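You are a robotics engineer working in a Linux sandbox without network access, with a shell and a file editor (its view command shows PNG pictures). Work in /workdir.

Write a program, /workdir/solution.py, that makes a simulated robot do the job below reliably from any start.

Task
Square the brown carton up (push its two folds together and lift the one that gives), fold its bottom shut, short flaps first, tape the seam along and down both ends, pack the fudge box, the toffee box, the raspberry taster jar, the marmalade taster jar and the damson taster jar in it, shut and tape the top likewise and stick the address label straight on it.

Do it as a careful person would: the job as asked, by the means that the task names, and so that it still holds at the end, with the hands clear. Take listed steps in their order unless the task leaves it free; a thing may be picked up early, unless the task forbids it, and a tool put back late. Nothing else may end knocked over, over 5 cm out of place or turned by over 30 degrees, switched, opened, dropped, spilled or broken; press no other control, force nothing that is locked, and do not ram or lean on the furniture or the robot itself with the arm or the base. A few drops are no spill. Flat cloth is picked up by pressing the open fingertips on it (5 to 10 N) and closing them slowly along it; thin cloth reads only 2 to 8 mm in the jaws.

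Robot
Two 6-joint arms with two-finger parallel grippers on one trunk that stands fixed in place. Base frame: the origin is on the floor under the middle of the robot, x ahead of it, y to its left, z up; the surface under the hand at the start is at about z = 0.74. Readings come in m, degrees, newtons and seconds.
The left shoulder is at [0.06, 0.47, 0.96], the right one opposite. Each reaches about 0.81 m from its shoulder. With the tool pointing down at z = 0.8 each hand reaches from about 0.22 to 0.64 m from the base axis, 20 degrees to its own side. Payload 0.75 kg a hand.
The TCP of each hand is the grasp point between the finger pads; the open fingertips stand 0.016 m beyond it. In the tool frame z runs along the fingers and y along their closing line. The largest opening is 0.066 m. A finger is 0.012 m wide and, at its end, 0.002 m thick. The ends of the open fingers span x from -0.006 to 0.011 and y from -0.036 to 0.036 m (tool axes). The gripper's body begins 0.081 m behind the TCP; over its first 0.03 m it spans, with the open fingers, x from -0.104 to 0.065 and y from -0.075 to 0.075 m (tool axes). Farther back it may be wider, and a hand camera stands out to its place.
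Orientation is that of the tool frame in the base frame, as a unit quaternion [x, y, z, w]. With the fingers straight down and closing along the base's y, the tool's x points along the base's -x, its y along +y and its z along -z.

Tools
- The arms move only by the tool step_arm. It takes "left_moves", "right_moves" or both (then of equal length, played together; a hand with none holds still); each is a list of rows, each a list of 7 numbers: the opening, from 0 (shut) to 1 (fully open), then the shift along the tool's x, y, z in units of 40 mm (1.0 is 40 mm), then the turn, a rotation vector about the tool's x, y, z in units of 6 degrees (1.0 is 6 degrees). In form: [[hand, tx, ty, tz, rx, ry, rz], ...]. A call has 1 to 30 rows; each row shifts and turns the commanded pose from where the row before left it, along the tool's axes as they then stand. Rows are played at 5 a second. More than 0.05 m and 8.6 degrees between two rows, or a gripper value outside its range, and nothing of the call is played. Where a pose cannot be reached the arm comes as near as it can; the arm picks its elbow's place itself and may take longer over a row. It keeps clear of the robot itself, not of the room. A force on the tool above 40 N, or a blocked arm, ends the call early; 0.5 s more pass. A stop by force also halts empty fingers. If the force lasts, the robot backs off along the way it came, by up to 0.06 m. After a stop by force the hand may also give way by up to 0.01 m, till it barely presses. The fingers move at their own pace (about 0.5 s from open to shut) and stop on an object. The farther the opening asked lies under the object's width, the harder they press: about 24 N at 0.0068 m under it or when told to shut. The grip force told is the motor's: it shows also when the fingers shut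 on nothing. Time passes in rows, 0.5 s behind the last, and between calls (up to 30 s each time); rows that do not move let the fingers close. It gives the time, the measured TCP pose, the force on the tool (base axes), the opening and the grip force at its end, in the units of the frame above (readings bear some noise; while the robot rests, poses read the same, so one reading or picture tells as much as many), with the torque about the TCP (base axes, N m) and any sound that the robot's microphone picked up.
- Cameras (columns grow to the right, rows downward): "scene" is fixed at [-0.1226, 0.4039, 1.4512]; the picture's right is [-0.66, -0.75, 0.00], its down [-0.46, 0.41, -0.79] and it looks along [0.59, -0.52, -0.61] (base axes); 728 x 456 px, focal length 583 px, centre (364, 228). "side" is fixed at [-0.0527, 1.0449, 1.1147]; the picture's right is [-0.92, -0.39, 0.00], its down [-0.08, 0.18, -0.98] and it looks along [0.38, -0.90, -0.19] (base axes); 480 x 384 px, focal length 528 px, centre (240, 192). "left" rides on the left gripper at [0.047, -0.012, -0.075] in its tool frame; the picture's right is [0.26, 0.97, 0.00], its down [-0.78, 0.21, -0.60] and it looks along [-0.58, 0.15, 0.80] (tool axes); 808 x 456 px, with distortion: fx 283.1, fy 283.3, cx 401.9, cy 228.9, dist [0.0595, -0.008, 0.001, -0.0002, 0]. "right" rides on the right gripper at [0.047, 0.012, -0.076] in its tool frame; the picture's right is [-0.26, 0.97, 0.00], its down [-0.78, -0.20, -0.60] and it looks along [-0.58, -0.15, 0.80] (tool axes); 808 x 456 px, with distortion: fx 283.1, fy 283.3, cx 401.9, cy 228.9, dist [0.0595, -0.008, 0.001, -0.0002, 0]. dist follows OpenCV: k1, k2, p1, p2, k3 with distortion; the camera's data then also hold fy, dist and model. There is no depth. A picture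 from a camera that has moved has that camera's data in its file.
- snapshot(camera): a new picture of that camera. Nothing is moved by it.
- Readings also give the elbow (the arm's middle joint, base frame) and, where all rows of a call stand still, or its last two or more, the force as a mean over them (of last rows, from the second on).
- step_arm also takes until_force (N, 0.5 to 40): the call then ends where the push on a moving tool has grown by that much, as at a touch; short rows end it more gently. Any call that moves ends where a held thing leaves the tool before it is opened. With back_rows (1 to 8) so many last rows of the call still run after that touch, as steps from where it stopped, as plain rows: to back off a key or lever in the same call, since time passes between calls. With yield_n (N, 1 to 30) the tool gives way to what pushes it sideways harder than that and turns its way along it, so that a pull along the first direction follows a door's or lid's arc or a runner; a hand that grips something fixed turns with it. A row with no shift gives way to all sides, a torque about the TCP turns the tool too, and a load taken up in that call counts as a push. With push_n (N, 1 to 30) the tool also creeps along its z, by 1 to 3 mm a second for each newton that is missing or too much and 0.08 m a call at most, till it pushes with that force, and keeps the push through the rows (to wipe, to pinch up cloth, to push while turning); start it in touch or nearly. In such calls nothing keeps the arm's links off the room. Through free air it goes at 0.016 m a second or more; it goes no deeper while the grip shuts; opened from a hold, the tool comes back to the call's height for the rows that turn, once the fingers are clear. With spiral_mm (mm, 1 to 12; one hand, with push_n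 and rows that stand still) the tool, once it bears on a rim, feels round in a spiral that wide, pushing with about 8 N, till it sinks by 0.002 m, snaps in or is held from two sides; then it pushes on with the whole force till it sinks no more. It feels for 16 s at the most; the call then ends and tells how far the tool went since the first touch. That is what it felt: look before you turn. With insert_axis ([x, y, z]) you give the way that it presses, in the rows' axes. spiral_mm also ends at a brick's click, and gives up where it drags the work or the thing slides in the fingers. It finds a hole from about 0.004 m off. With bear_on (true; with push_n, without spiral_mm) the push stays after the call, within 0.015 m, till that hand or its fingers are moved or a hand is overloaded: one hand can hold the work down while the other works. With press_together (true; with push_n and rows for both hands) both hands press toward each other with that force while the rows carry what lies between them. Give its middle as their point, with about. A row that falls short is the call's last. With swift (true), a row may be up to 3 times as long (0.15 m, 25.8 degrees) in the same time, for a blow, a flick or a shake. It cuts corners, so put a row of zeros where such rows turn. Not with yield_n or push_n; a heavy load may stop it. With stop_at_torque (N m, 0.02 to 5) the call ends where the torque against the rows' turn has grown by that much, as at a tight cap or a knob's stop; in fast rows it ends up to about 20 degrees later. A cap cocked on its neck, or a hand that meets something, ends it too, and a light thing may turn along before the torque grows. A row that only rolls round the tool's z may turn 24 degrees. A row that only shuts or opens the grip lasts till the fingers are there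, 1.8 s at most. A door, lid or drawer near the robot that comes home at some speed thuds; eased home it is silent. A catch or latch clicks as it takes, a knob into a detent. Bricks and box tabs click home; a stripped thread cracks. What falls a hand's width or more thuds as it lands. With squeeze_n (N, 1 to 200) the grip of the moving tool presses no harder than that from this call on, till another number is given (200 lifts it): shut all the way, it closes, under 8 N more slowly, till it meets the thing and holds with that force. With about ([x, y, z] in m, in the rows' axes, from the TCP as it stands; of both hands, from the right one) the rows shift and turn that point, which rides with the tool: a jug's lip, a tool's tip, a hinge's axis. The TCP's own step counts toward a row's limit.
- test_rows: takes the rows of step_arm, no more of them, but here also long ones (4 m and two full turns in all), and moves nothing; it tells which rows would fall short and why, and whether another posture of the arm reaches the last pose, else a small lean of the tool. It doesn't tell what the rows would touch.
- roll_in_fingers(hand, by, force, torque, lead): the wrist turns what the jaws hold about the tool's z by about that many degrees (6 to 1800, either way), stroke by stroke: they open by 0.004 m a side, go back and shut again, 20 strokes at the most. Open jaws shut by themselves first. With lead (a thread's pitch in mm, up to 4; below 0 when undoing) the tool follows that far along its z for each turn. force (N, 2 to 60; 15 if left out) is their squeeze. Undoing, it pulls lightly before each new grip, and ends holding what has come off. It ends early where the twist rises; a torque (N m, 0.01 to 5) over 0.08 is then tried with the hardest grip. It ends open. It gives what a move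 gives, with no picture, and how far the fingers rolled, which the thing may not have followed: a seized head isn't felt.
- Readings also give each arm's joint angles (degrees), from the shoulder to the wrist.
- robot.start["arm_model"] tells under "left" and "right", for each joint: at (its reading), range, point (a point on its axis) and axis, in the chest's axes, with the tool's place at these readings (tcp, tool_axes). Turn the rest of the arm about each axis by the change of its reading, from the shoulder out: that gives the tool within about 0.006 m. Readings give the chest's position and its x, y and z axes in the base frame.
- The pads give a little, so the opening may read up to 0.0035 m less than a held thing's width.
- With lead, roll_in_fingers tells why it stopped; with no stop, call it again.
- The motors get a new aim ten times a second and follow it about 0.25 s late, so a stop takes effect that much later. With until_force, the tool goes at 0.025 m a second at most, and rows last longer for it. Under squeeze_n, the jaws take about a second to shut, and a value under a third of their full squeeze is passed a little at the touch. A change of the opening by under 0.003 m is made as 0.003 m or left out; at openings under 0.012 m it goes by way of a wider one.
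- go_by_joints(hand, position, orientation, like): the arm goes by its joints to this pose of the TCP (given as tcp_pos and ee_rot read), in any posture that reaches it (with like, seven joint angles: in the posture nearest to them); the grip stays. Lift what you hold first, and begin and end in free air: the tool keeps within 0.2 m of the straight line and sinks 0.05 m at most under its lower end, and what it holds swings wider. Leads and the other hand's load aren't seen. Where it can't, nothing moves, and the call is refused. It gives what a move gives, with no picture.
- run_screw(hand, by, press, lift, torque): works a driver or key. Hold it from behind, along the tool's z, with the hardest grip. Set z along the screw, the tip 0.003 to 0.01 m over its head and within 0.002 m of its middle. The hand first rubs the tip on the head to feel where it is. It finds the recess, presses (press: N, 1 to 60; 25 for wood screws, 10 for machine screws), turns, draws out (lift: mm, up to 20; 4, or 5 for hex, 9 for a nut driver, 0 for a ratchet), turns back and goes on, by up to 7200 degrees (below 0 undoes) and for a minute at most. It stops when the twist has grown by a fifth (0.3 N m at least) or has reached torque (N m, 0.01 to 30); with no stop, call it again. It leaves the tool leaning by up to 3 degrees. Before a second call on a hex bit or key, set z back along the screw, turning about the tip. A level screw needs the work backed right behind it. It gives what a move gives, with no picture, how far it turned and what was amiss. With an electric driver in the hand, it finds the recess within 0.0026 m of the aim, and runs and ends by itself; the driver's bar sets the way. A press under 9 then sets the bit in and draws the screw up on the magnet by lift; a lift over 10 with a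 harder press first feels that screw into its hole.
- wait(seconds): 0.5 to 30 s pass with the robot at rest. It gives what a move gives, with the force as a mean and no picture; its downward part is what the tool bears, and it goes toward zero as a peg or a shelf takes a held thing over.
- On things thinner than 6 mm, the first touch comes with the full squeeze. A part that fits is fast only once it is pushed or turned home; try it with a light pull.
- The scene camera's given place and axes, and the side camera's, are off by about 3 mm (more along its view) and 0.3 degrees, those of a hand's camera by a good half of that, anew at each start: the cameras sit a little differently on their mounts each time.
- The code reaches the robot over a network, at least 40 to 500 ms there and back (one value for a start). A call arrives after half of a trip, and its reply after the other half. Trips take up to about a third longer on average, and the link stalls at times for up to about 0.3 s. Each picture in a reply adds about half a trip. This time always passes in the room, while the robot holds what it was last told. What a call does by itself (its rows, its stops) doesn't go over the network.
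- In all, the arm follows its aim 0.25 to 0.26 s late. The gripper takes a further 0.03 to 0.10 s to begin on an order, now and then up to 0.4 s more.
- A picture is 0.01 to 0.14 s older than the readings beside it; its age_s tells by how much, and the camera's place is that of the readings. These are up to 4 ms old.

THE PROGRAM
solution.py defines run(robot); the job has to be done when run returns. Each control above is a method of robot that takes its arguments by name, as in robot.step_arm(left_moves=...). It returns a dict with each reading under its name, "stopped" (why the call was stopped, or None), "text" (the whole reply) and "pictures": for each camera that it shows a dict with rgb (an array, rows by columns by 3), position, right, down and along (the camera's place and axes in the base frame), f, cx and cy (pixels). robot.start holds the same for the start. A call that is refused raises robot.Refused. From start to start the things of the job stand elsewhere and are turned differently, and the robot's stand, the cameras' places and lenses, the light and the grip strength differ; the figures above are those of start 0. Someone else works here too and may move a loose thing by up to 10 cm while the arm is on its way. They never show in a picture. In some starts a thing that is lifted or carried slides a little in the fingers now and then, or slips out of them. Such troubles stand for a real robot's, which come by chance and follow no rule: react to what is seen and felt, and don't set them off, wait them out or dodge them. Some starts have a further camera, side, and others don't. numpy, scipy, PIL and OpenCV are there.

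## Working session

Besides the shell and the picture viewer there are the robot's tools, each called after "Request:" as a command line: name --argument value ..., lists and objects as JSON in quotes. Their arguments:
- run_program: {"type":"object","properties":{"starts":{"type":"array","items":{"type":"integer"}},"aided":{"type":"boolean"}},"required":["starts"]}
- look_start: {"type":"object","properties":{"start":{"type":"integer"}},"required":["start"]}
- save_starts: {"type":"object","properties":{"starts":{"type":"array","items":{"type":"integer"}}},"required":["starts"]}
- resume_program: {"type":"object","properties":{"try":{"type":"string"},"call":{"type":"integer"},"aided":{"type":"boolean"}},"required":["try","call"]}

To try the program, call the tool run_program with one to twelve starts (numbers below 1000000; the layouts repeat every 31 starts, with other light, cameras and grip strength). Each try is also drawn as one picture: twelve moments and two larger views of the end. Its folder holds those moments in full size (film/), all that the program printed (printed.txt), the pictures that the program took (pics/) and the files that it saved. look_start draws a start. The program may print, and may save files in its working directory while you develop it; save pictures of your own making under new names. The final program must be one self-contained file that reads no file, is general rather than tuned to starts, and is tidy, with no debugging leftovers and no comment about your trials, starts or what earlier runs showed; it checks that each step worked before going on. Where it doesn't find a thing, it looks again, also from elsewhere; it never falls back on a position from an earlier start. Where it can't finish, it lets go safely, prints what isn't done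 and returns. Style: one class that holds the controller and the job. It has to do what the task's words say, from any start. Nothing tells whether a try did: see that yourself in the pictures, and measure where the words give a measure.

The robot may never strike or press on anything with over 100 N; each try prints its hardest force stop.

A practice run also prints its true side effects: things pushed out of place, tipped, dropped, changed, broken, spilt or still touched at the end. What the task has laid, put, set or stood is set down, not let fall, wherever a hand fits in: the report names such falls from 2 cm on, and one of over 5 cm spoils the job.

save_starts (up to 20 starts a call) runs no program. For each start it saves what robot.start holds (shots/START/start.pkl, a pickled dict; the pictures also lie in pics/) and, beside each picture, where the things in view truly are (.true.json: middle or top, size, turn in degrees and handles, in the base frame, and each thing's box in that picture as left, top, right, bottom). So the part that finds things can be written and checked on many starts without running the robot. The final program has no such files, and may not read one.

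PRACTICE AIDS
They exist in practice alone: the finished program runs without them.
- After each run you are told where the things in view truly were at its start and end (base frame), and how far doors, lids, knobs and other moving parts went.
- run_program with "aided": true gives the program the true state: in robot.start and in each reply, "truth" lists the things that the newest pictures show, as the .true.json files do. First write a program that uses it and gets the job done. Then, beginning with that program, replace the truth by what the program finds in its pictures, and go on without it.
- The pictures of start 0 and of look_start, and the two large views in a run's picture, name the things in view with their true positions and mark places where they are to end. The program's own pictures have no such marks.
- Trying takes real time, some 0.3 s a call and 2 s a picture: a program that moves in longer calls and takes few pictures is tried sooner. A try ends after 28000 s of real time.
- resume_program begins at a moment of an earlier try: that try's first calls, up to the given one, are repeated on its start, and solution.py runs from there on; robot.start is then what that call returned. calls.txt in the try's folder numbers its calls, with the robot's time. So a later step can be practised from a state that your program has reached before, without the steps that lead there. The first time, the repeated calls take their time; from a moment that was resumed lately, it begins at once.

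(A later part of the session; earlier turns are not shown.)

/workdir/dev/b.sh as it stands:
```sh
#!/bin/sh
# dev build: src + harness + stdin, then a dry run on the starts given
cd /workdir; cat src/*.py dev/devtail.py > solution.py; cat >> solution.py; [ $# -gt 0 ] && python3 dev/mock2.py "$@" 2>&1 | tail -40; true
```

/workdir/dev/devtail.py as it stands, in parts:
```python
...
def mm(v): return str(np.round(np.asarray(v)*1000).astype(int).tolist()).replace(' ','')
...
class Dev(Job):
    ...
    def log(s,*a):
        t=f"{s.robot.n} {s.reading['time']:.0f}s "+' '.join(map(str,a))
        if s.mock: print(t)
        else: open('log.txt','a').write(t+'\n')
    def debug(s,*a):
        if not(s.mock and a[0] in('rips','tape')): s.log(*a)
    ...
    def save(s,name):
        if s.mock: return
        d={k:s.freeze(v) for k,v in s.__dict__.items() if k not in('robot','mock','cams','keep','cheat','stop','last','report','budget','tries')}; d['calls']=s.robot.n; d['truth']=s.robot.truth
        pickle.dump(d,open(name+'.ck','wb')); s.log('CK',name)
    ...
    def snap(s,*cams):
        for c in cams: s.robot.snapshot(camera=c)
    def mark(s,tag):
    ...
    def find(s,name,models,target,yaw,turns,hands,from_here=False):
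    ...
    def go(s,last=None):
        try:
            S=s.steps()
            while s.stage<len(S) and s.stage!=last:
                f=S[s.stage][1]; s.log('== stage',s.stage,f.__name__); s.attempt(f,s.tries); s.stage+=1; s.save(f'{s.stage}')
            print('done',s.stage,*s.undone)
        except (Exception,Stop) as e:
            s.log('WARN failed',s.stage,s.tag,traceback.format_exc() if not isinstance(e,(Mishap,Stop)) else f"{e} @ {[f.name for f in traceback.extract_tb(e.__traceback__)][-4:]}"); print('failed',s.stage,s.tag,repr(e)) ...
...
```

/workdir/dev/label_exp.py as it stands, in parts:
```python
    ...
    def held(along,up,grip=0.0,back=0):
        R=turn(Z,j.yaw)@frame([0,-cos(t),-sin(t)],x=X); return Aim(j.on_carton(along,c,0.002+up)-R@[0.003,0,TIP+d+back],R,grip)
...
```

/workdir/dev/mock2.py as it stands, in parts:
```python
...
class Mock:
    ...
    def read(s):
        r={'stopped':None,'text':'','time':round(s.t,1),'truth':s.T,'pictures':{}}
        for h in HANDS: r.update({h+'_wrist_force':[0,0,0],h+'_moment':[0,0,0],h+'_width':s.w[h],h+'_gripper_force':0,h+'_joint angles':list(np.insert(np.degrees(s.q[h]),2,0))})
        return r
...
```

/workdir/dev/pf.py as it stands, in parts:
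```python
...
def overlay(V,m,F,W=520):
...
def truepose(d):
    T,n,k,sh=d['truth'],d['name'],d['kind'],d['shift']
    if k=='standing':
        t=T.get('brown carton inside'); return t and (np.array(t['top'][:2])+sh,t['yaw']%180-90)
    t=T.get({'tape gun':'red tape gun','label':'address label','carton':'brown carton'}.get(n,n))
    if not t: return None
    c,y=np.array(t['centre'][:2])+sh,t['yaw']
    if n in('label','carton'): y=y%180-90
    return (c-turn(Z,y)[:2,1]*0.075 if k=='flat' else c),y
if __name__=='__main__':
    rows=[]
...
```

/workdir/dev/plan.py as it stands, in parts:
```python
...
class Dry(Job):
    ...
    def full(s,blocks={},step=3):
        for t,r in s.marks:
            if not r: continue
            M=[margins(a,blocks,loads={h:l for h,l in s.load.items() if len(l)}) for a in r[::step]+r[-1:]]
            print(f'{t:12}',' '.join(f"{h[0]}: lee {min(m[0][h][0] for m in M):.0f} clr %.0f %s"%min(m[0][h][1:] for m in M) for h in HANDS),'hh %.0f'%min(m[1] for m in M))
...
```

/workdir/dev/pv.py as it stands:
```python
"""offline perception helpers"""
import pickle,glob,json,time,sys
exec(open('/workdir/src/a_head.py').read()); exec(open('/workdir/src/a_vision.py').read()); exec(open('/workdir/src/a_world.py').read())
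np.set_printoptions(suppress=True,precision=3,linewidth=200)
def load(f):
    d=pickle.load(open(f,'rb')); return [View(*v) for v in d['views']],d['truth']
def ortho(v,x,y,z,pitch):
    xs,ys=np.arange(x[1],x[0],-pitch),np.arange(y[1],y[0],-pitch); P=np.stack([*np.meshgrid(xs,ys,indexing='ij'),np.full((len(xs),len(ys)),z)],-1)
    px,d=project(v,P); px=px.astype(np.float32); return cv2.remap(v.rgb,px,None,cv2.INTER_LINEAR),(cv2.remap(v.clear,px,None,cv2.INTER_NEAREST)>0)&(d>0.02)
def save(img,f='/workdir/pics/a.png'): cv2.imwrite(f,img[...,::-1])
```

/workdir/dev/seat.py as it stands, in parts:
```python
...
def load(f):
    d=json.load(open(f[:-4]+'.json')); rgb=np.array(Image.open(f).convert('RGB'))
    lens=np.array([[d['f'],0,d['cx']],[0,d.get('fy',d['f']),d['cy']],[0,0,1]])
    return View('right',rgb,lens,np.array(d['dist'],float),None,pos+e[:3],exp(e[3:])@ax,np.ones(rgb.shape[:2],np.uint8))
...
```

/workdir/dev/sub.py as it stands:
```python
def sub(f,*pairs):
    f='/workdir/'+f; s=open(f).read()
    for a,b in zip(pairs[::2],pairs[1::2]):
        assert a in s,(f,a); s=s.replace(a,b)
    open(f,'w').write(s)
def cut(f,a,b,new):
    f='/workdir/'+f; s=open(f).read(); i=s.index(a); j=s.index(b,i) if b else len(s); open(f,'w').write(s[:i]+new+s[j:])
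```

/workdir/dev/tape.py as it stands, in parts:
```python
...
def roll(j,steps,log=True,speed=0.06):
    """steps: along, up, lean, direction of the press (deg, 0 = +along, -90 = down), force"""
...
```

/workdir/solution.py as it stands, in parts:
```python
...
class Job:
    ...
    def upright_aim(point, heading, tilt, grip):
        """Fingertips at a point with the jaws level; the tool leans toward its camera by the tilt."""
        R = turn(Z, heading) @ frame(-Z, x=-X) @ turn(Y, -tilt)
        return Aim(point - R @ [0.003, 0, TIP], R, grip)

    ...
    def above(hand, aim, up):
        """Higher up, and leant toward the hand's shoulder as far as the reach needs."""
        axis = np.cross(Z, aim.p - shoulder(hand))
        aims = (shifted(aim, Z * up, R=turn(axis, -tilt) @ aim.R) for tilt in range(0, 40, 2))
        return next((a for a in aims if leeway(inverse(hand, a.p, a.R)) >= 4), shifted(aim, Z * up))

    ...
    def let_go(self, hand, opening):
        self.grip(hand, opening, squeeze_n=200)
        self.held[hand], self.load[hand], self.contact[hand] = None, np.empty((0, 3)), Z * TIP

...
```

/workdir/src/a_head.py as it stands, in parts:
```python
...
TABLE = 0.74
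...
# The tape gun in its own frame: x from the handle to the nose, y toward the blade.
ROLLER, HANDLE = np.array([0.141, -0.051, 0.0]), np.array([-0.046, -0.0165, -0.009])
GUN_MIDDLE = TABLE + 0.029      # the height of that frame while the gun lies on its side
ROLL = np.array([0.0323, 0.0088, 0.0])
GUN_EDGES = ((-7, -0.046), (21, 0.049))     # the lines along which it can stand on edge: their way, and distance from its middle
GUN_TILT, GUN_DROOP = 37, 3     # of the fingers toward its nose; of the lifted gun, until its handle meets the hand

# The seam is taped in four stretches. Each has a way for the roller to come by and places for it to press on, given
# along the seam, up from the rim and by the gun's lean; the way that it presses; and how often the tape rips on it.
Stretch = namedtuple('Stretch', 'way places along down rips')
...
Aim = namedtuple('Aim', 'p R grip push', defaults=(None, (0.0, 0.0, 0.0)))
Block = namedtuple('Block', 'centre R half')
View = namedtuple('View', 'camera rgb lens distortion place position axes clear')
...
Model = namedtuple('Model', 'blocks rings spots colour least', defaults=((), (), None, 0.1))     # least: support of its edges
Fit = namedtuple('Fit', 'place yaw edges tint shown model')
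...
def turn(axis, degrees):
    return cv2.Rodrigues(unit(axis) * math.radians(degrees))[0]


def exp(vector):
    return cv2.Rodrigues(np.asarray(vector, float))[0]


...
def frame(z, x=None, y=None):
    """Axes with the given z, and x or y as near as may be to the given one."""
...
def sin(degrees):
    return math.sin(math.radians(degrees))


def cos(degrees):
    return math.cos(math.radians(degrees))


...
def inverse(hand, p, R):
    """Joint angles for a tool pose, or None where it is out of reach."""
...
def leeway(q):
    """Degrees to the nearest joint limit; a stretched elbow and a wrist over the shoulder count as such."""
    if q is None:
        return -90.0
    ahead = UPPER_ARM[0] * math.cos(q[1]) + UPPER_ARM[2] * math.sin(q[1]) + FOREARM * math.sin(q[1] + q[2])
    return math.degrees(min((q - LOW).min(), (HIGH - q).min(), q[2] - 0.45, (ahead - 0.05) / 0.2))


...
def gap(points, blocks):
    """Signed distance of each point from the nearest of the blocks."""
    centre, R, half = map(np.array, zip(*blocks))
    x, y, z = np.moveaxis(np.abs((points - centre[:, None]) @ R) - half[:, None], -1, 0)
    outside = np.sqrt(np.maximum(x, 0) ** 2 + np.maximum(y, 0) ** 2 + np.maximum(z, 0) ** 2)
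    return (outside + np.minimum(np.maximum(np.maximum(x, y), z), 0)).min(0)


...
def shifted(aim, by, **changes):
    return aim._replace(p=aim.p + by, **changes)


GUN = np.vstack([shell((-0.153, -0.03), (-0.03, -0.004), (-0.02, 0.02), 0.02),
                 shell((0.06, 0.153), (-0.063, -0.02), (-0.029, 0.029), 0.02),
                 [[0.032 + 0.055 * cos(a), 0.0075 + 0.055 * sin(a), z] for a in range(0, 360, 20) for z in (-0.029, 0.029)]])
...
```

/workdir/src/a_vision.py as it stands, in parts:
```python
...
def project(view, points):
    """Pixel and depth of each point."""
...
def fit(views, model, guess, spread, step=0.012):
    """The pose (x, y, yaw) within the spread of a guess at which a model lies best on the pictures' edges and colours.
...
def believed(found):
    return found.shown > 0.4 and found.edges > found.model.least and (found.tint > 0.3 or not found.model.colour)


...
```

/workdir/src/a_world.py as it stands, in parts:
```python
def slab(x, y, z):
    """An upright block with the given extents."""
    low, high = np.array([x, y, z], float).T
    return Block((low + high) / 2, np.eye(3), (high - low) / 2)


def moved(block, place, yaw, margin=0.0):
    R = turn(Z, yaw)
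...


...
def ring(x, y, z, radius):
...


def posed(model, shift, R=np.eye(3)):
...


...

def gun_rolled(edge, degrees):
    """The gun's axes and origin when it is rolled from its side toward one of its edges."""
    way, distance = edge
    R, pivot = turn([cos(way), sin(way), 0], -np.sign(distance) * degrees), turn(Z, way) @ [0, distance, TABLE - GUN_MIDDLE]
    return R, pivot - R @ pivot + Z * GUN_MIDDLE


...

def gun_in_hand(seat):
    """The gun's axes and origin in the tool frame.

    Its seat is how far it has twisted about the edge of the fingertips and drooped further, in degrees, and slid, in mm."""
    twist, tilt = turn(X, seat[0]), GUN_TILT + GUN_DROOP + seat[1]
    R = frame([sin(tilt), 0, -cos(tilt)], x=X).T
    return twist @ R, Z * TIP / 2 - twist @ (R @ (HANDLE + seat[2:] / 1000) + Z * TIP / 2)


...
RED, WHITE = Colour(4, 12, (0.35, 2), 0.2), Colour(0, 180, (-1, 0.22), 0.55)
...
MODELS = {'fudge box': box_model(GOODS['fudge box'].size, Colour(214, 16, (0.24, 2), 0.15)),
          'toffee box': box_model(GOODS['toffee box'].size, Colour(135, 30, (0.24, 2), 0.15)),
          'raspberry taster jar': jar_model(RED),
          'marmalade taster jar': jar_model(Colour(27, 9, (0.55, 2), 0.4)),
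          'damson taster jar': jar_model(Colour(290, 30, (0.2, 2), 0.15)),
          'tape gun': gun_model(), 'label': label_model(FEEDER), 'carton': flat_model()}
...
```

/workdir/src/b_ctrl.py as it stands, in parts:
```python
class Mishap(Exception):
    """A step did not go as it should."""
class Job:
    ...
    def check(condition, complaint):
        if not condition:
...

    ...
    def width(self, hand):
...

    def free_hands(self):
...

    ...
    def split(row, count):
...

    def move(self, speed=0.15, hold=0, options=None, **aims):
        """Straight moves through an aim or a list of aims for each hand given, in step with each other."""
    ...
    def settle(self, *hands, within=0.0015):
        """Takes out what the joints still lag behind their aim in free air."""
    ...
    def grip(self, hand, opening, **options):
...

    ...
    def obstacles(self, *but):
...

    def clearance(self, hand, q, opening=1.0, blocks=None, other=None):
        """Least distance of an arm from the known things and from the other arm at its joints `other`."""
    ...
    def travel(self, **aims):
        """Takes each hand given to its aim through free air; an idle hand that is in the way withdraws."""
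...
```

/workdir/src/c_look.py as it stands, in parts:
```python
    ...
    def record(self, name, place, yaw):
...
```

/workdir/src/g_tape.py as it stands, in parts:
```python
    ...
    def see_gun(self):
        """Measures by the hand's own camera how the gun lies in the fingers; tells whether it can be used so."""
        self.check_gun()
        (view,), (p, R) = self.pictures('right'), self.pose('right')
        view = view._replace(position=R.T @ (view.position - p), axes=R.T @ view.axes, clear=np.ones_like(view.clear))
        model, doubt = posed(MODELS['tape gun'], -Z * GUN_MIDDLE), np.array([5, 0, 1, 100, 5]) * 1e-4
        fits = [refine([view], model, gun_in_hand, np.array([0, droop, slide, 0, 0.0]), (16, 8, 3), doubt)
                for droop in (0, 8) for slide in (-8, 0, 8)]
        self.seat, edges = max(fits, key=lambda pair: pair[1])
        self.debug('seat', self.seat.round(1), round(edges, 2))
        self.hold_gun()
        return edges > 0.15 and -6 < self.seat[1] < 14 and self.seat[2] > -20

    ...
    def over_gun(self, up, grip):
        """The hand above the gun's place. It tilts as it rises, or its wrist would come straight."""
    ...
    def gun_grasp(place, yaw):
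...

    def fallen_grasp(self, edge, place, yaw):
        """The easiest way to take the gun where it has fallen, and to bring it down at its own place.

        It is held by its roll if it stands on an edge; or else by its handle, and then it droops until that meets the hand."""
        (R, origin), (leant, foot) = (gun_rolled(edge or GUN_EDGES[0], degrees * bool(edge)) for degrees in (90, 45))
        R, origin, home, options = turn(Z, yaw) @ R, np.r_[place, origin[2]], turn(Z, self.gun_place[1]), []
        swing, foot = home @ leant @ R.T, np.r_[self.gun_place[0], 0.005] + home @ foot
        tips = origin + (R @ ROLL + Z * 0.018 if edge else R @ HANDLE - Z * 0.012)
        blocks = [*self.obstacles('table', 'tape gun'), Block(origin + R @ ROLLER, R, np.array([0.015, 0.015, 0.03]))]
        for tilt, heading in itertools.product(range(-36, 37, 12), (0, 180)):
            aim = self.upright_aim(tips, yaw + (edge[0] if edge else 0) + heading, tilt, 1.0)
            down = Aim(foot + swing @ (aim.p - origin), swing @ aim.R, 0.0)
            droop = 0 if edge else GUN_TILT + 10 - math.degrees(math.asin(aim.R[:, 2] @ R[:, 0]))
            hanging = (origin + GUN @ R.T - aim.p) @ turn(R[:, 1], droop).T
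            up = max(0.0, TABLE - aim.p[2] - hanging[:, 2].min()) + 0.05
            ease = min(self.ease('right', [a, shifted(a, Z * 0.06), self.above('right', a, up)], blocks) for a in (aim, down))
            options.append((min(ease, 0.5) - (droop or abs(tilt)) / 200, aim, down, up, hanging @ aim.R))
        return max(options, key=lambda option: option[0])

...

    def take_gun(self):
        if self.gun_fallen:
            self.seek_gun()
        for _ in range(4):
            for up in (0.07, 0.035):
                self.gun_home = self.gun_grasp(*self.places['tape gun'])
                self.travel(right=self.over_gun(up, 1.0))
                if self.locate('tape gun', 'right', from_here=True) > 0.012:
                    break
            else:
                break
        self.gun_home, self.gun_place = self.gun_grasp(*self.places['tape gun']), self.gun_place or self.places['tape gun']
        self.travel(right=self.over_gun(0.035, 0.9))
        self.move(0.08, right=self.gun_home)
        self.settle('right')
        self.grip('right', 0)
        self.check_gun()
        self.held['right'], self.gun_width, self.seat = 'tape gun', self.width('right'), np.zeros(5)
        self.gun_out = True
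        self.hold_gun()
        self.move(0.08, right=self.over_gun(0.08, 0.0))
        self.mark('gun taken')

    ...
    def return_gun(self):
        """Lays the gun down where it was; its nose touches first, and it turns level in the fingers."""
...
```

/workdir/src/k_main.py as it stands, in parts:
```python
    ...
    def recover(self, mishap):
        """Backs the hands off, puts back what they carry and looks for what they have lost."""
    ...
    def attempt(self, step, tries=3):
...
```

```bash
cd /workdir; python3 - <<'E'
exec(open('dev/sub.py').read())
sub('src/a_head.py',"""ROLL = np.array([0.0323, 0.0088, 0.0])
GUN_EDGES = ((-7, -0.046), (21, 0.049))     # the lines along which it can stand on edge: their way, and distance from its middle
""","",
"ROLLER, HANDLE = np.array([0.141, -0.051, 0.0]), np.array([-0.046, -0.0165, -0.009])","ROLLER, HANDLE, ROLL = np.array([[0.141, -0.051, 0.0], [-0.046, -0.0165, -0.009], [0.0323, 0.0088, 0.0]])",
"""
# The seam is taped in four""","""
# How it may lie after a fall: rolled from its side about a line that runs this way, with its middle so high.
# It is then taken by its roll or by its handle, and let go of when it is rolled as given last.
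Lie = namedtuple('Lie', 'way roll height by_roll release')
ON_SIDE, ON_FACE = Lie(0, 0, 0.029, False, (0, 0)), Lie(0, 180, 0.027, False, (1, -88))
LIES = (ON_SIDE, ON_FACE, Lie(-7, 90, 0.046, True, (-7, 45)), Lie(21, -90, 0.049, True, (21, -45)))

# The seam is taped in four""")
cut('src/a_world.py',"def gun_rolled(","def gun_in_hand(",'''def gun_rolled(way, roll):
    return turn([cos(way), sin(way), 0], roll)


def fallen_model(lie):
    """The gun when it does not lie on its side: its handle, both faces of its roll, and the roller."""
    handle, roller = slab((-0.156, -0.0275), (-0.0268, -0.0062), (-0.026, 0.0135)), slab((0.129, 0.144), (-0.06, -0.045), (-0.025, 0.025))
    spots = [handle.centre + handle.half * (X * t + face) for t in np.linspace(-0.75, 0.75, 6) for face in (Y, -Y, Z, -Z)]
    model = Model([handle, roller], [ring(*ROLL[:2], z, 0.0536) for z in (-0.0245, 0.0247)], spots, RED, 0.12)
    return posed(model, Z * (TABLE + lie.height), turn(Z, -lie.way) @ gun_rolled(lie.way, lie.roll))


''')
cut('src/g_tape.py',"    def fallen_grasp(","    def take_gun(",'''    def fallen_grasp(self, lie, place, yaw):
        """The easiest way to take the gun where it has fallen and to bring it down at its own place.

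        Held by its handle, it droops until that meets the hand."""
        R, origin = turn(Z, yaw - lie.way) @ gun_rolled(lie.way, lie.roll), np.r_[place, TABLE + lie.height]
        tips = origin + (R @ ROLL + Z * 0.018 if lie.by_roll else R @ HANDLE * [1, 1, 0] - Z * 0.012)
        blocks, options = [*self.obstacles('tape gun'), Block(origin + R @ ROLLER, R, np.array([0.015, 0.015, 0.03]))], []
        for tilt, heading, askew in itertools.product(range(-36, 37, 12), (0, 180), (0, 20, 40) if lie is ON_FACE else (0,)):
            aim, home = self.upright_aim(tips, yaw + heading, tilt, 1.0), turn(Z, self.gun_place[1] + askew)
            droop = 0 if lie.by_roll else GUN_TILT + 10 - math.degrees(math.asin(aim.R[:, 2] @ R[:, 0]))
            sag, goal = turn(np.cross(Z, R[:, 0]), droop), home @ gun_rolled(*lie.release)
            swing, hanging = goal @ R.T, (origin + GUN @ R.T - aim.p) @ sag.T
            foot = np.r_[self.gun_place[0], TABLE + 0.004 - (GUN @ goal[2]).min()] - home[:, 1] * 0.048 * sin(lie.release[1])
            down = Aim(foot + swing @ (aim.p - origin), swing @ (sag.T if lie is ON_FACE else np.eye(3)) @ aim.R, 0.0)
            up = 0.05 + max(0.0, TABLE - aim.p[2] - hanging[:, 2].min())
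            way = [aim, shifted(aim, Z * 0.06), self.above('right', aim, up), down, self.above('right', down, 0.05 if lie is ON_FACE else up)]
            ease = min(0.5, self.ease('right', way, blocks), gap(foot + GUN @ goal.T, self.obstacles('table', 'tape gun')).min() / 0.01)
            options.append((ease - (abs(droop or tilt) + askew) / 300, way, hanging @ aim.R))
        return max(options, key=lambda option: option[0])

    def fetch_gun(self, lie, found):
        """Brings the fallen gun to its place. From its face it is stood on edge, and from an edge it is let tip onto its side."""
        for near in (False, True):
            if near:
                found, _ = self.find('tape gun', [found.model], np.r_[found.place, GUN_MIDDLE], found.yaw, 10, ['right'], from_here=True)
            self.blocks['tape gun'] = [moved(slab((-0.15, 0.15), (-0.04, 0.04), (TABLE, TABLE + 2 * lie.height)), found.place, found.yaw)]
            ease, (aim, over, lifted, down, aloft), load = self.fallen_grasp(lie, found.place, found.yaw)
            self.debug('fallen grasp', lie[:2], round(ease, 2), np.round(aim.R[:, 2], 2), np.round(down.R[:, 2], 2), np.round(down.p, 3))
            self.check(ease > -0.5, 'the tape gun cannot be taken where it has fallen')
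            self.travel(right=over)
            self.settle('right')
        self.move(0.05, right=aim)
        self.grip('right', 0)
        self.mark('fallen gun taken')
        self.check(abs(self.width('right') - (0.052 if lie.by_roll else 0.022)) < 0.009, 'the tape gun is not in the fingers')
        self.held['right'], self.load['right'] = 'tape gun', load
        self.move(0.06, right=lifted._replace(grip=0.0))
        self.travel(right=aloft)
        self.move(0.04, hold=1, right=down)
        self.mark('leant')
        self.let_go('right', 1.0)
        self.record('tape gun', *self.gun_place)
        self.move(0.08, right=shifted(down, -down.R[:, 2] * 0.07, grip=1.0))
        self.mark('tipped')

    def seek_gun(self):
        """Finds the fallen gun, and sees to it that it lies where it can be taken for use."""
        models = [MODELS['tape gun'], *map(fallen_model, LIES[1:])]
        for _ in range(4):
            found, _ = self.find('tape gun', models, np.r_[self.places['tape gun'][0], GUN_MIDDLE], 0, 180, self.free_hands())
            self.record('tape gun', found.place, found.yaw)
            lie = next(lie for lie, model in zip(LIES, models) if model is found.model)
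            if lie is ON_SIDE and self.ease('right', [self.gun_grasp(found.place, found.yaw)], self.obstacles('table', 'tape gun')) > 0:
                self.gun_fallen = False
                return
            self.fetch_gun(lie, found)
        raise Mishap('the tape gun does not stay on its side')

''')
E
cat > dev/edge1.py <<'E'
exec(open('/workdir/dev/pf.py').read().split("if __name__")[0])
rows=[]
for f in [a for a in sys.argv[1:] if a[0]!='-']:
    d=pickle.load(open(f,'rb')); V=[View(*v) for v in d['views']]; t=d['truth'].get('red tape gun')
    if d['name']!='tape gun' or not t: continue
    c=t['centre']; Fs=[fit(V,m,(c[0]+0.03,c[1]-0.02,0),(0.11,0.11,180)) for m in [MODELS['tape gun']]+[fallen_model(e) for e in LIES[1:]]]
    F=max(Fs,key=lambda F:(believed(F),2*F.edges+F.tint)); k=[x is F for x in Fs].index(True)
    print(f[-22:-6],'tilt',t['tilt'],'best',k,believed(F),((F.place-c[:2])*1000).round(),round((F.yaw-t['yaw']+180)%360-180,1),*[f'{x.edges:.2f}/{x.tint:.2f}' for x in Fs],round(F.shown,1))
    if '-d' in sys.argv: rows.append(overlay(V,F.model,F,500))
if rows: w=max(r.shape[1] for r in rows); save(np.vstack([np.pad(r,((0,0),(0,w-r.shape[1]),(0,0))) for r in rows]))
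E
export OMP_NUM_THREADS=1 OPENBLAS_NUM_THREADS=1; python3 dev/edge1.py runs/078_start110/find0956.views runs/084_start203/find0{265,334,340,359,530,575,595}.views runs/084_start194/find0{262,270,290,357,362,382,500,578,598}.views runs/083_start*/find01[34]1.views runs/083_start189/find0083.views; python3 dev/edge1.py -d runs/084_start203/find0575.views runs/084_start194/find0578.views >/dev/null
```

```text
tart110/find0956 tilt 90 best 3 True [ 4. -3.] 1.8 0.06/0.69 0.06/0.95 0.03/0.85 0.20/0.98 1.9
tart203/find0265 tilt 0 best 0 True [1. 0.] 1.5 0.29/0.72 0.09/0.53 0.05/0.57 0.10/0.69 2.2
tart203/find0334 tilt 90 best 3 True [ 4. -4.] 0.5 0.07/0.36 0.09/0.55 0.05/0.48 0.18/0.50 2.1
tart203/find0340 tilt 90 best 3 True [ 3. -4.] -0.4 0.12/0.60 0.14/0.98 0.05/0.98 0.20/0.96 1.1
tart203/find0359 tilt 0 best 0 True [1. 1.] 0.2 0.27/0.73 0.13/0.54 0.04/0.73 0.07/0.66 2.4
tart203/find0530 tilt 0 best 0 True [ 2. -1.] 0.8 0.39/1.00 0.06/0.98 0.07/0.73 0.06/0.81 1.8
tart203/find0575 tilt 176 best 3 False [-32.  46.] 13.7 0.10/0.49 0.10/0.78 0.09/0.74 0.07/0.84 1.4
tart203/find0595 tilt 176 best 1 False [-9.  3.] -8.3 0.12/0.50 0.09/0.87 0.08/0.84 0.06/0.86 1.4
tart194/find0262 tilt 90 best 3 False [ 2. -2.] -1.2 0.07/0.22 0.05/0.41 0.08/0.24 0.17/0.27 2.2
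tart194/find0270 tilt 90 best 3 True [ 1. -2.] -1.0 0.07/0.41 0.13/0.39 0.08/0.47 0.18/0.51 1.2
tart194/find0290 tilt 0 best 0 True [5. 2.] -0.5 0.28/0.77 0.10/0.47 0.05/0.65 0.04/0.63 2.2
tart194/find0357 tilt 90 best 3 False [ 9. -2.] -7.2 0.05/0.31 0.05/0.30 0.06/0.33 0.12/0.34 2.3
tart194/find0362 tilt 90 best 3 True [ 2. -1.] -1.3 0.07/0.41 0.07/0.51 0.10/0.48 0.15/0.33 1.3
tart194/find0382 tilt 0 best 0 True [4. 1.] 0.2 0.27/0.75 0.10/0.39 0.05/0.47 0.05/0.46 2.2
tart194/find0500 tilt 0 best 0 True [3. 1.] 0.5 0.26/0.56 0.05/0.38 0.05/0.36 0.07/0.50 2.3
tart194/find0578 tilt 176 best 1 True [4. 1.] -3.4 0.09/0.20 0.13/0.39 0.07/0.44 0.03/0.60 2.2
tart194/find0598 tilt 176 best 1 True [3. 1.] -4.5 0.08/0.24 0.13/0.31 0.05/0.37 0.03/0.65 2.1
tart203/find0141 tilt 0 best 0 True [3. 6.] -8.5 0.33/0.95 0.08/0.69 0.07/0.71 0.09/0.89 1.5
tart189/find0083 tilt 2 best 0 True [-3.  7.] 0.2 0.38/0.94 0.09/0.88 0.11/0.70 0.08/0.65 1.3
```

View /workdir/pics/a.png

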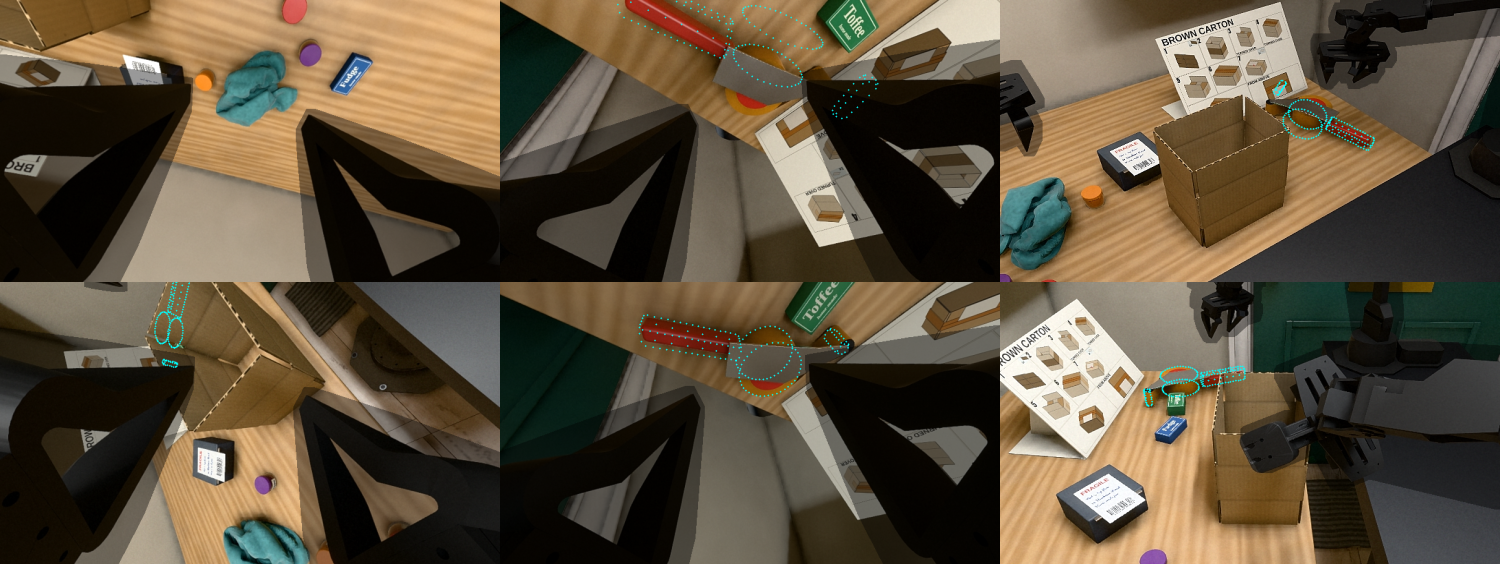

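```bash
cd /workdir; cat > dev/edge2.py <<'E'
exec(open('/workdir/dev/pf.py').read().split("if __name__")[0])
out=[]
for f in sys.argv[1:]:
    d=pickle.load(open(f,'rb')); V=[View(*v) for v in d['views']]; t=d['truth']['red tape gun']; c=np.array(t['centre']); hv=np.array(t['handles'][0])-c
    G0=turn(Z,t['yaw'])@turn(X,180)
    def res(w):
        G=G0@exp(w); return np.r_[(G@[-0.0937,-0.0165,0]-hv)/0.0005,((math.degrees(math.atan2(G[1,0],G[0,0]))-t['yaw']+180)%360-180)/0.4,(math.degrees(math.acos(G[2,2]))-t['tilt'])/0.4,w*3]
    w=least_squares(res,np.ones(3)*0.01).x; G=G0@exp(w); print(np.degrees(w),c,hv)
    v=[v for v in V if v.camera=='right'][0]; xs,ys=np.arange(-0.17,0.17,0.0004),np.arange(0.08,-0.08,-0.0004)
    P=np.stack([*np.meshgrid(xs,ys),np.full((len(ys),len(xs)),-0.029)],-1)@G.T+c; px,_=project(v,P); im=cv2.remap(v.rgb,px.astype(np.float32),None,cv2.INTER_CUBIC)
    im=np.clip(im*1.4,0,255).astype(np.uint8)
    for x in range(-160,161,20):
        for y in range(-60,61,20): cv2.circle(im,(int((x+170)/0.4),int((80-y)/0.4)),3 if x==y==0 else 1,(0,255,255),-1)
    out.append(im)
save(np.vstack([np.hstack(out[:2]),np.hstack(out[2:])]))
E
python3 dev/edge2.py runs/084_start203/find0{575,595}.views runs/084_start194/find0{578,598}.views
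```

```text
[0.995 3.867 0.679] [ 0.49  -0.35   0.767] [-0.094 -0.013 -0.006]
[0.995 3.867 0.679] [ 0.49  -0.35   0.767] [-0.094 -0.013 -0.006]
[0.972 3.875 0.369] [ 0.567 -0.441  0.767] [-0.091 -0.025 -0.006]
[0.972 3.875 0.369] [ 0.567 -0.441  0.767] [-0.091 -0.025 -0.006]
```

View /workdir/pics/a.png

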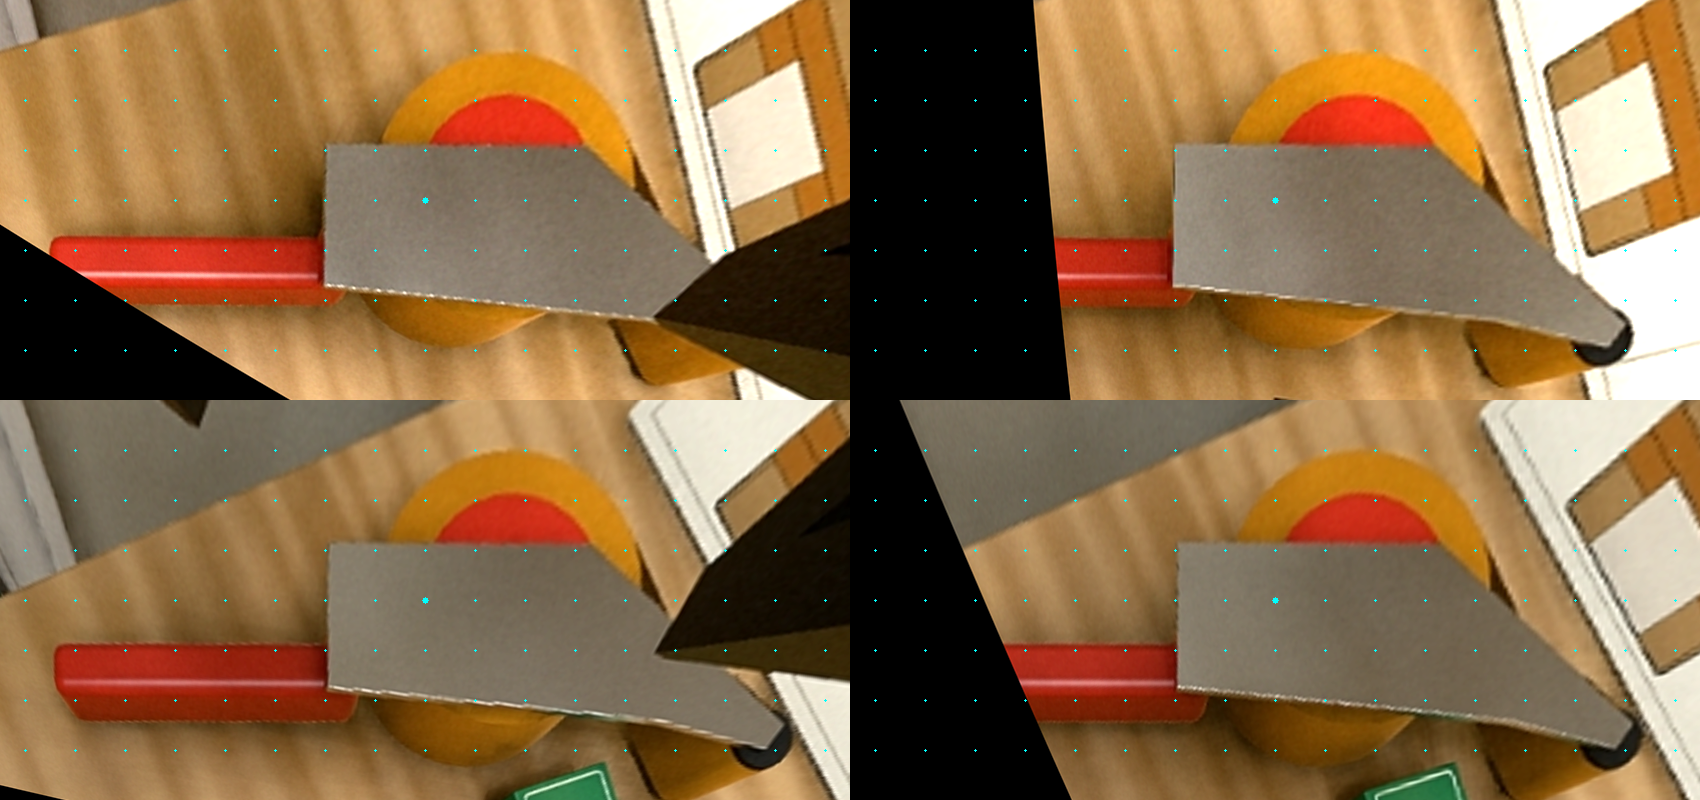

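```bash
cd /workdir; python3 - <<'E'
exec(open('dev/sub.py').read())
cut('src/a_head.py',"# How it may lie after a fall","\n# The seam is taped",'''# How it may lie after a fall: with its nose raised and rolled from its side by so much, and its middle so high.
# It is then taken by its roll or by its handle, and let go of when it is raised and rolled as given last.
Lie = namedtuple('Lie', 'pitch roll height by_roll release')
ON_SIDE, ON_FACE = Lie(0, 0, 0.029, False, (0, 0)), Lie(4, 180, 0.027, False, (1, -88))
LIES = (ON_SIDE, ON_FACE, Lie(7, 90, 0.046, True, (5, 45)), Lie(21, -90, 0.049, True, (15, -45)))
''')
cut('src/a_world.py',"def gun_rolled(","def gun_in_hand(",'''def gun_rolled(pitch, roll):
    return turn(Y, -pitch) @ turn(X, roll)


def fallen_model(lie, HZ=(-0.0135, 0.0135), plate=True):
    """The gun when it does not lie on its side: its handle, the rim of its plate and both faces of its roll."""
    handle = slab((-0.156, -0.0275), (-0.0268, -0.0062), HZ)
    spots = [handle.centre + handle.half * (X * t + face) for t in np.linspace(-0.75, 0.75, 6) for face in (Y, -Y, Z, -Z)]
    corners = np.c_[[-39, 65, 141, 95, -39], [22.5, 22.5, -52, -48, -35], np.full(5, -28)] / 1000
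    rim = [Block((a + b) / 2, frame(Z, x=b - a), X * np.linalg.norm(b - a) / 2) for a, b in zip(corners, np.roll(corners, 1, 0))]
    roller = slab((0.129, 0.144), (-0.06, -0.045), (-0.025, 0.025))
    model = Model([handle, *(rim if plate else [roller])], [ring(*ROLL[:2], z, 0.0536) for z in (-0.0245, 0.0247)] * (plate or 1), spots, RED, 0.12)
    return posed(model, Z * (TABLE + lie.height), gun_rolled(lie.pitch, lie.roll))


''')
sub('src/g_tape.py',"turn(Z, yaw - lie.way) @ gun_rolled(lie.way, lie.roll)","turn(Z, yaw) @ gun_rolled(lie.pitch, lie.roll)",
"0, 180, self.free_hands())","0, 180, ['right'])")
E
cat > dev/edge3.py <<'E'
exec(open('/workdir/dev/pf.py').read().split("if __name__")[0])
D=[]
for f in sys.argv[1:]:
    d=pickle.load(open(f,'rb')); D.append(([View(*v) for v in d['views'] if v[0]!='left'],d['truth']['red tape gun']))
for HZ in ((-0.026,0.0135),(-0.02,0.0135),(-0.016,0.016),(-0.0135,0.0135)):
  for plate in (0,1,2):
    o=[]
    for V,t in D:
        F=fit(V,fallen_model(LIES[1 if t['tilt']>150 else 3],HZ,plate),(*t['centre'][:2],t['yaw']),(0.01,0.01,4),0.005); o.append(F.edges)
    print(HZ,plate,np.round(o,2),round(np.mean(o),3))
E
export OMP_NUM_THREADS=1 OPENBLAS_NUM_THREADS=1; python3 dev/edge3.py runs/078_start110/find0956.views runs/084_start203/find0{334,340}.views runs/084_start194/find0{262,270,357,362}.views runs/084_start203/find0{575,595}.views runs/084_start194/find0{578,598}.views
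```

```text
(-0.026, 0.0135) 0 [0.18 0.24 0.21 0.23 0.18 0.14 0.15 0.16 0.14 0.16 0.16] 0.177
(-0.026, 0.0135) 1 [0.17 0.23 0.2  0.22 0.18 0.13 0.04 0.17 0.16 0.17 0.17] 0.168
(-0.026, 0.0135) 2 [0.18 0.24 0.21 0.23 0.19 0.14 0.05 0.18 0.18 0.18 0.17] 0.178
(-0.02, 0.0135) 0 [0.22 0.27 0.28 0.2  0.2  0.16 0.15 0.18 0.19 0.19 0.18] 0.201
(-0.02, 0.0135) 1 [0.21 0.27 0.27 0.17 0.2  0.14 0.06 0.19 0.19 0.19 0.19] 0.19
(-0.02, 0.0135) 2 [0.22 0.27 0.24 0.2  0.2  0.16 0.06 0.2  0.2  0.19 0.19] 0.193
(-0.016, 0.016) 0 [0.2  0.29 0.28 0.23 0.22 0.18 0.16 0.18 0.2  0.19 0.19] 0.211
(-0.016, 0.016) 1 [0.21 0.29 0.28 0.21 0.21 0.15 0.07 0.2  0.21 0.2  0.19] 0.201
(-0.016, 0.016) 2 [0.2  0.28 0.25 0.23 0.21 0.17 0.07 0.2  0.2  0.2  0.19] 0.199
(-0.0135, 0.0135) 0 [0.22 0.31 0.26 0.26 0.19 0.2  0.16 0.18 0.21 0.21 0.2 ] 0.218
(-0.0135, 0.0135) 1 [0.22 0.32 0.26 0.25 0.19 0.19 0.15 0.19 0.21 0.22 0.2 ] 0.22
(-0.0135, 0.0135) 2 [0.21 0.3  0.25 0.25 0.2  0.2  0.16 0.2  0.2  0.21 0.2 ] 0.217
```

```bash
cd /workdir; sed -i "s/V=\[View(\*v) for v in d\['views'\]\]/V=[View(*v) for v in d['views'] if v[0]!='left']/; s/fallen_model(e)/fallen_model(e,*eval(os.environ.get('A','()')))/; s/^rows=\[\]/import os; rows=[]/" dev/edge1.py; export OMP_NUM_THREADS=1 OPENBLAS_NUM_THREADS=1; F="runs/078_start110/find0956.views $(ls runs/084_start203/find0{265,334,359,575,595}.views runs/084_start194/find0{262,290,357,500,578,598}.views runs/083_start203/find0141.views)"; A="(-0.0135,0.0135),0" python3 dev/edge1.py $F > /tmp/a0 & A="(-0.0135,0.0135),1" python3 dev/edge1.py $F > /tmp/a1; wait; cat /tmp/a0; echo; cat /tmp/a1
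```

```text
tart110/find0956 tilt 90 best 3 True [ 3. -2.] 2.0 0.10/0.58 0.09/0.91 0.09/0.76 0.22/0.98 1.4
tart203/find0141 tilt 0 best 0 True [3. 4.] -8.1 0.32/0.93 0.09/0.76 0.08/0.82 0.04/0.88 1.1
tart194/find0262 tilt 90 best 3 True [ 3. -2.] -1.0 0.10/0.34 0.08/0.51 0.12/0.37 0.26/0.66 1.5
tart194/find0290 tilt 0 best 0 True [5. 2.] -0.5 0.36/0.96 0.12/0.60 0.08/0.63 0.05/0.77 1.7
tart194/find0357 tilt 90 best 3 True [ 5. -2.] -1.2 0.07/0.47 0.07/0.48 0.10/0.47 0.21/0.50 1.5
tart194/find0500 tilt 0 best 0 True [3. 1.] 0.2 0.35/0.73 0.07/0.56 0.08/0.57 0.09/0.74 1.6
tart194/find0578 tilt 176 best 1 True [4. 2.] -0.7 0.13/0.30 0.21/0.64 0.08/0.65 0.10/0.61 1.6
tart194/find0598 tilt 176 best 1 True [4. 2.] -0.9 0.10/0.36 0.20/0.58 0.08/0.58 0.06/0.71 1.6
tart203/find0265 tilt 0 best 0 True [1. 0.] 1.3 0.38/0.99 0.11/0.99 0.08/0.98 0.10/0.79 1.6
tart203/find0334 tilt 90 best 3 True [ 1. -3.] -0.2 0.10/0.50 0.10/0.86 0.11/0.79 0.31/0.96 1.6
tart203/find0359 tilt 0 best 0 True [0. 1.] 0.2 0.37/1.00 0.11/0.99 0.07/0.98 0.09/0.91 1.7
tart203/find0575 tilt 176 best 1 True [ 4. -2.] 0.7 0.10/0.49 0.18/0.99 0.11/0.98 0.10/0.81 1.5
tart203/find0595 tilt 176 best 1 True [3. 0.] 0.3 0.12/0.50 0.21/0.96 0.10/0.98 0.09/0.82 1.5

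tart110/find0956 tilt 90 best 3 True [  9. -13.] 1.3 0.10/0.58 0.06/0.86 0.10/0.87 0.18/0.99 0.6
tart203/find0141 tilt 0 best 0 True [3. 4.] -8.1 0.32/0.93 0.08/0.79 0.08/0.84 0.07/0.83 1.1
tart194/find0262 tilt 90 best 3 True [ 3. -2.] -0.9 0.10/0.34 0.06/0.59 0.11/0.51 0.25/0.66 0.7
tart194/find0290 tilt 0 best 0 True [5. 2.] -0.5 0.36/0.96 0.12/0.63 0.07/0.67 0.15/0.75 1.7
tart194/find0357 tilt 90 best 3 True [ 5. -2.] -1.4 0.07/0.47 0.10/0.48 0.11/0.48 0.19/0.50 0.7
tart194/find0500 tilt 0 best 0 True [3. 1.] 0.2 0.35/0.73 0.07/0.56 0.09/0.57 0.10/0.74 1.6
tart194/find0578 tilt 176 best 1 True [3. 1.] -0.7 0.13/0.30 0.22/0.64 0.06/0.65 0.05/0.73 0.7
tart194/find0598 tilt 176 best 1 True [3. 2.] -0.7 0.10/0.36 0.20/0.58 0.08/0.59 0.07/0.71 0.6
tart203/find0265 tilt 0 best 0 True [1. 0.] 1.3 0.38/0.99 0.13/0.99 0.10/0.98 0.06/0.89 1.6
tart203/find0334 tilt 90 best 3 True [ 1. -2.] -0.2 0.10/0.50 0.09/0.86 0.13/0.77 0.32/0.96 0.7
tart203/find0359 tilt 0 best 0 True [0. 1.] 0.2 0.37/1.00 0.13/0.99 0.08/0.98 0.10/0.90 1.7
tart203/find0575 tilt 176 best 1 True [ 4. -1.] 0.8 0.10/0.49 0.19/0.99 0.11/0.99 0.11/0.81 0.7
tart203/find0595 tilt 176 best 1 True [ 3. -1.] -0.5 0.12/0.50 0.21/0.98 0.12/0.99 0.11/0.87 0.6
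```

```bash
cd /workdir; python3 - <<'E'
exec(open('dev/sub.py').read())
cut('src/a_world.py',"def fallen_model(","def gun_in_hand(",'''def fallen_model(lie):
    """The gun when it does not lie on its side: its handle, the roller and both faces of its roll."""
    handle, roller = slab((-0.156, -0.0275), (-0.0268, -0.0062), (-0.0135, 0.0135)), slab((0.129, 0.144), (-0.06, -0.045), (-0.025, 0.025))
    spots = [handle.centre + handle.half * (X * t + face) for t in np.linspace(-0.75, 0.75, 6) for face in (Y, -Y, Z, -Z)]
    model = Model([handle, roller], [ring(*ROLL[:2], z, 0.0536) for z in (-0.0245, 0.0247)], spots, RED, 0.14)
    return posed(model, Z * (TABLE + lie.height), gun_rolled(lie.pitch, lie.roll))


''')
sub('src/g_tape.py',"R @ HANDLE * [1, 1, 0] - Z * 0.012)","R @ (HANDLE * [1, 1, 0]) - Z * 0.014)")
E
cat > dev/drop.py <<'E'
def run(robot):
    d=Dev(robot,ck=CK if type(robot).__name__!='Mock' else None); d.cams={'*':('scene',)}; d.budget=14
    d.go(4)
    def truth(tag):
        if d.mock: return
        d.snap('scene','right'); t=d.robot.fresh.get('red tape gun'); d.log('TRUE',tag,t and (mm(t['centre']),round(t['yaw']),t['tilt']),'home',mm(d.gun_place[0]),round(d.gun_place[1]))
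    try:
        for k,(roll,x,y,yaw) in enumerate([(-135,0.03,0,-30),(76,0.03,0.04,25),(82,0.03,0.03,35),(70,0.03,0.03,30)]):
            x,y=(d.gun_place or d.places['tape gun'])[0]+[x,y]
            if d.mock:
                if not d.gun_place: d.take_gun(); d.let_go('right',1); d.move(right=d.over_gun(0.1,1))
                d.fetch_gun(LIES[k],Fit(np.array([x,y]),yaw,1,1,1,None)); continue
            d.attempt(d.take_gun); d.see_gun(); A,oo=gun_in_hand(d.seat)
            for pitch in range(20,-30,-2):
                G=turn(Z,yaw)@gun_rolled(pitch,max(roll,-88)); o=np.array([x,y,TABLE+0.006-(GUN@G.T)[:,2].min()]); R=G@A.T
                a=Aim(o-R@oo,R,0.0); q=inverse('right',a.p,a.R); ld=d.load['right']; d.load['right']=ld[:0]
                ok=pitch<8 and leeway(q)>0 and d.clearance('right',q,1.0,d.obstacles('tape gun'))>0.003; d.load['right']=ld
                if ok: break
            else: d.log('no pose',k); d.return_gun(); continue
            d.log('drop',k,'pitch',pitch)
            try:
                d.travel(right=shifted(a,Z*0.04)); d.move(0.05,right=a); d.grip('right',1.0); d.move(0.24,right=shifted(a,-a.R[:,2]*0.09,grip=1.0))
            except Mishap as m: d.log('harness',m); d.grip('right',1.0)
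            truth('dropped')
            d.recover(Mishap('test'))
            if roll<-90:
                m=fallen_model(LIES[3]); f,_=d.find('tape gun',[m],np.r_[x,y,GUN_MIDDLE],yaw,30,['right']); d.fetch_gun(LIES[3]._replace(release=(15,-135)),f); truth('face')
            d.attempt(d.return_gun,3); truth('back')
        print('done')
    except (Exception,Stop) as e:
        d.log('WARN failed',traceback.format_exc()[-400:]); print('failed',repr(e)); truth('end')
CK='084_start203/4'
E
export OMP_NUM_THREADS=1 OPENBLAS_NUM_THREADS=1; sh dev/b.sh -v 17 2 < dev/drop.py | grep "fallen\|done\|failed\|Error" | cut -c1-260 | uniq -f 2
```

```text
done 4
97 208s fallen grasp (0, 0) 0.38 [ 0.18 -0.1  -0.98] [ 0.2   0.04 -0.98] [ 0.415 -0.379  0.775]
107 237s fallen grasp (4, 180) -0.07 [ 0.19  0.09 -0.98] [0.59 0.81 0.04] [ 0.403 -0.319  0.822]
116 259s fallen grasp (7, 90) 0.5 [ 0.  0. -1.] [ 0.07 -0.7  -0.71] [ 0.494 -0.351  0.837]
126 285s fallen grasp (21, -90) 0.5 [ 0.  0. -1.] [-0.3   0.61 -0.73] [ 0.494 -0.328  0.827]
done
17 done 302 s DBG touches 0 {'left': (0.6, (0.13, 0)), 'right': (0.6, (-0.13, -18))} DBG touches 0 {'left': (0.6, (0.13, 0)), 'right': (0.6, (-0.13, 0))} carries 5
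done 4
71 152s fallen grasp (0, 0) 0.4 [ 0.51 -0.29 -0.81] [ 0.57  0.12 -0.81] [ 0.359 -0.577  0.77 ]
84 197s fallen grasp (4, 180) 0.0 [ 0.53  0.25 -0.81] [0.57 0.82 0.04] [ 0.35  -0.515  0.822]
94 221s fallen grasp (7, 90) 0.5 [ 0.  0. -1.] [ 0.09 -0.7  -0.71] [ 0.449 -0.545  0.837]
104 245s fallen grasp (21, -90) 0.5 [ 0.  0. -1.] [-0.31  0.61 -0.73] [ 0.449 -0.522  0.827]
done
2 done 262 s DBG touches 0 {'left': (0.58, (0.16, 0)), 'right': (0.6, (-0.07, -9))} DBG touches 0 {'left': (0.6, (0.13, 0)), 'right': (0.6, (-0.13, 0))} carries 3
```

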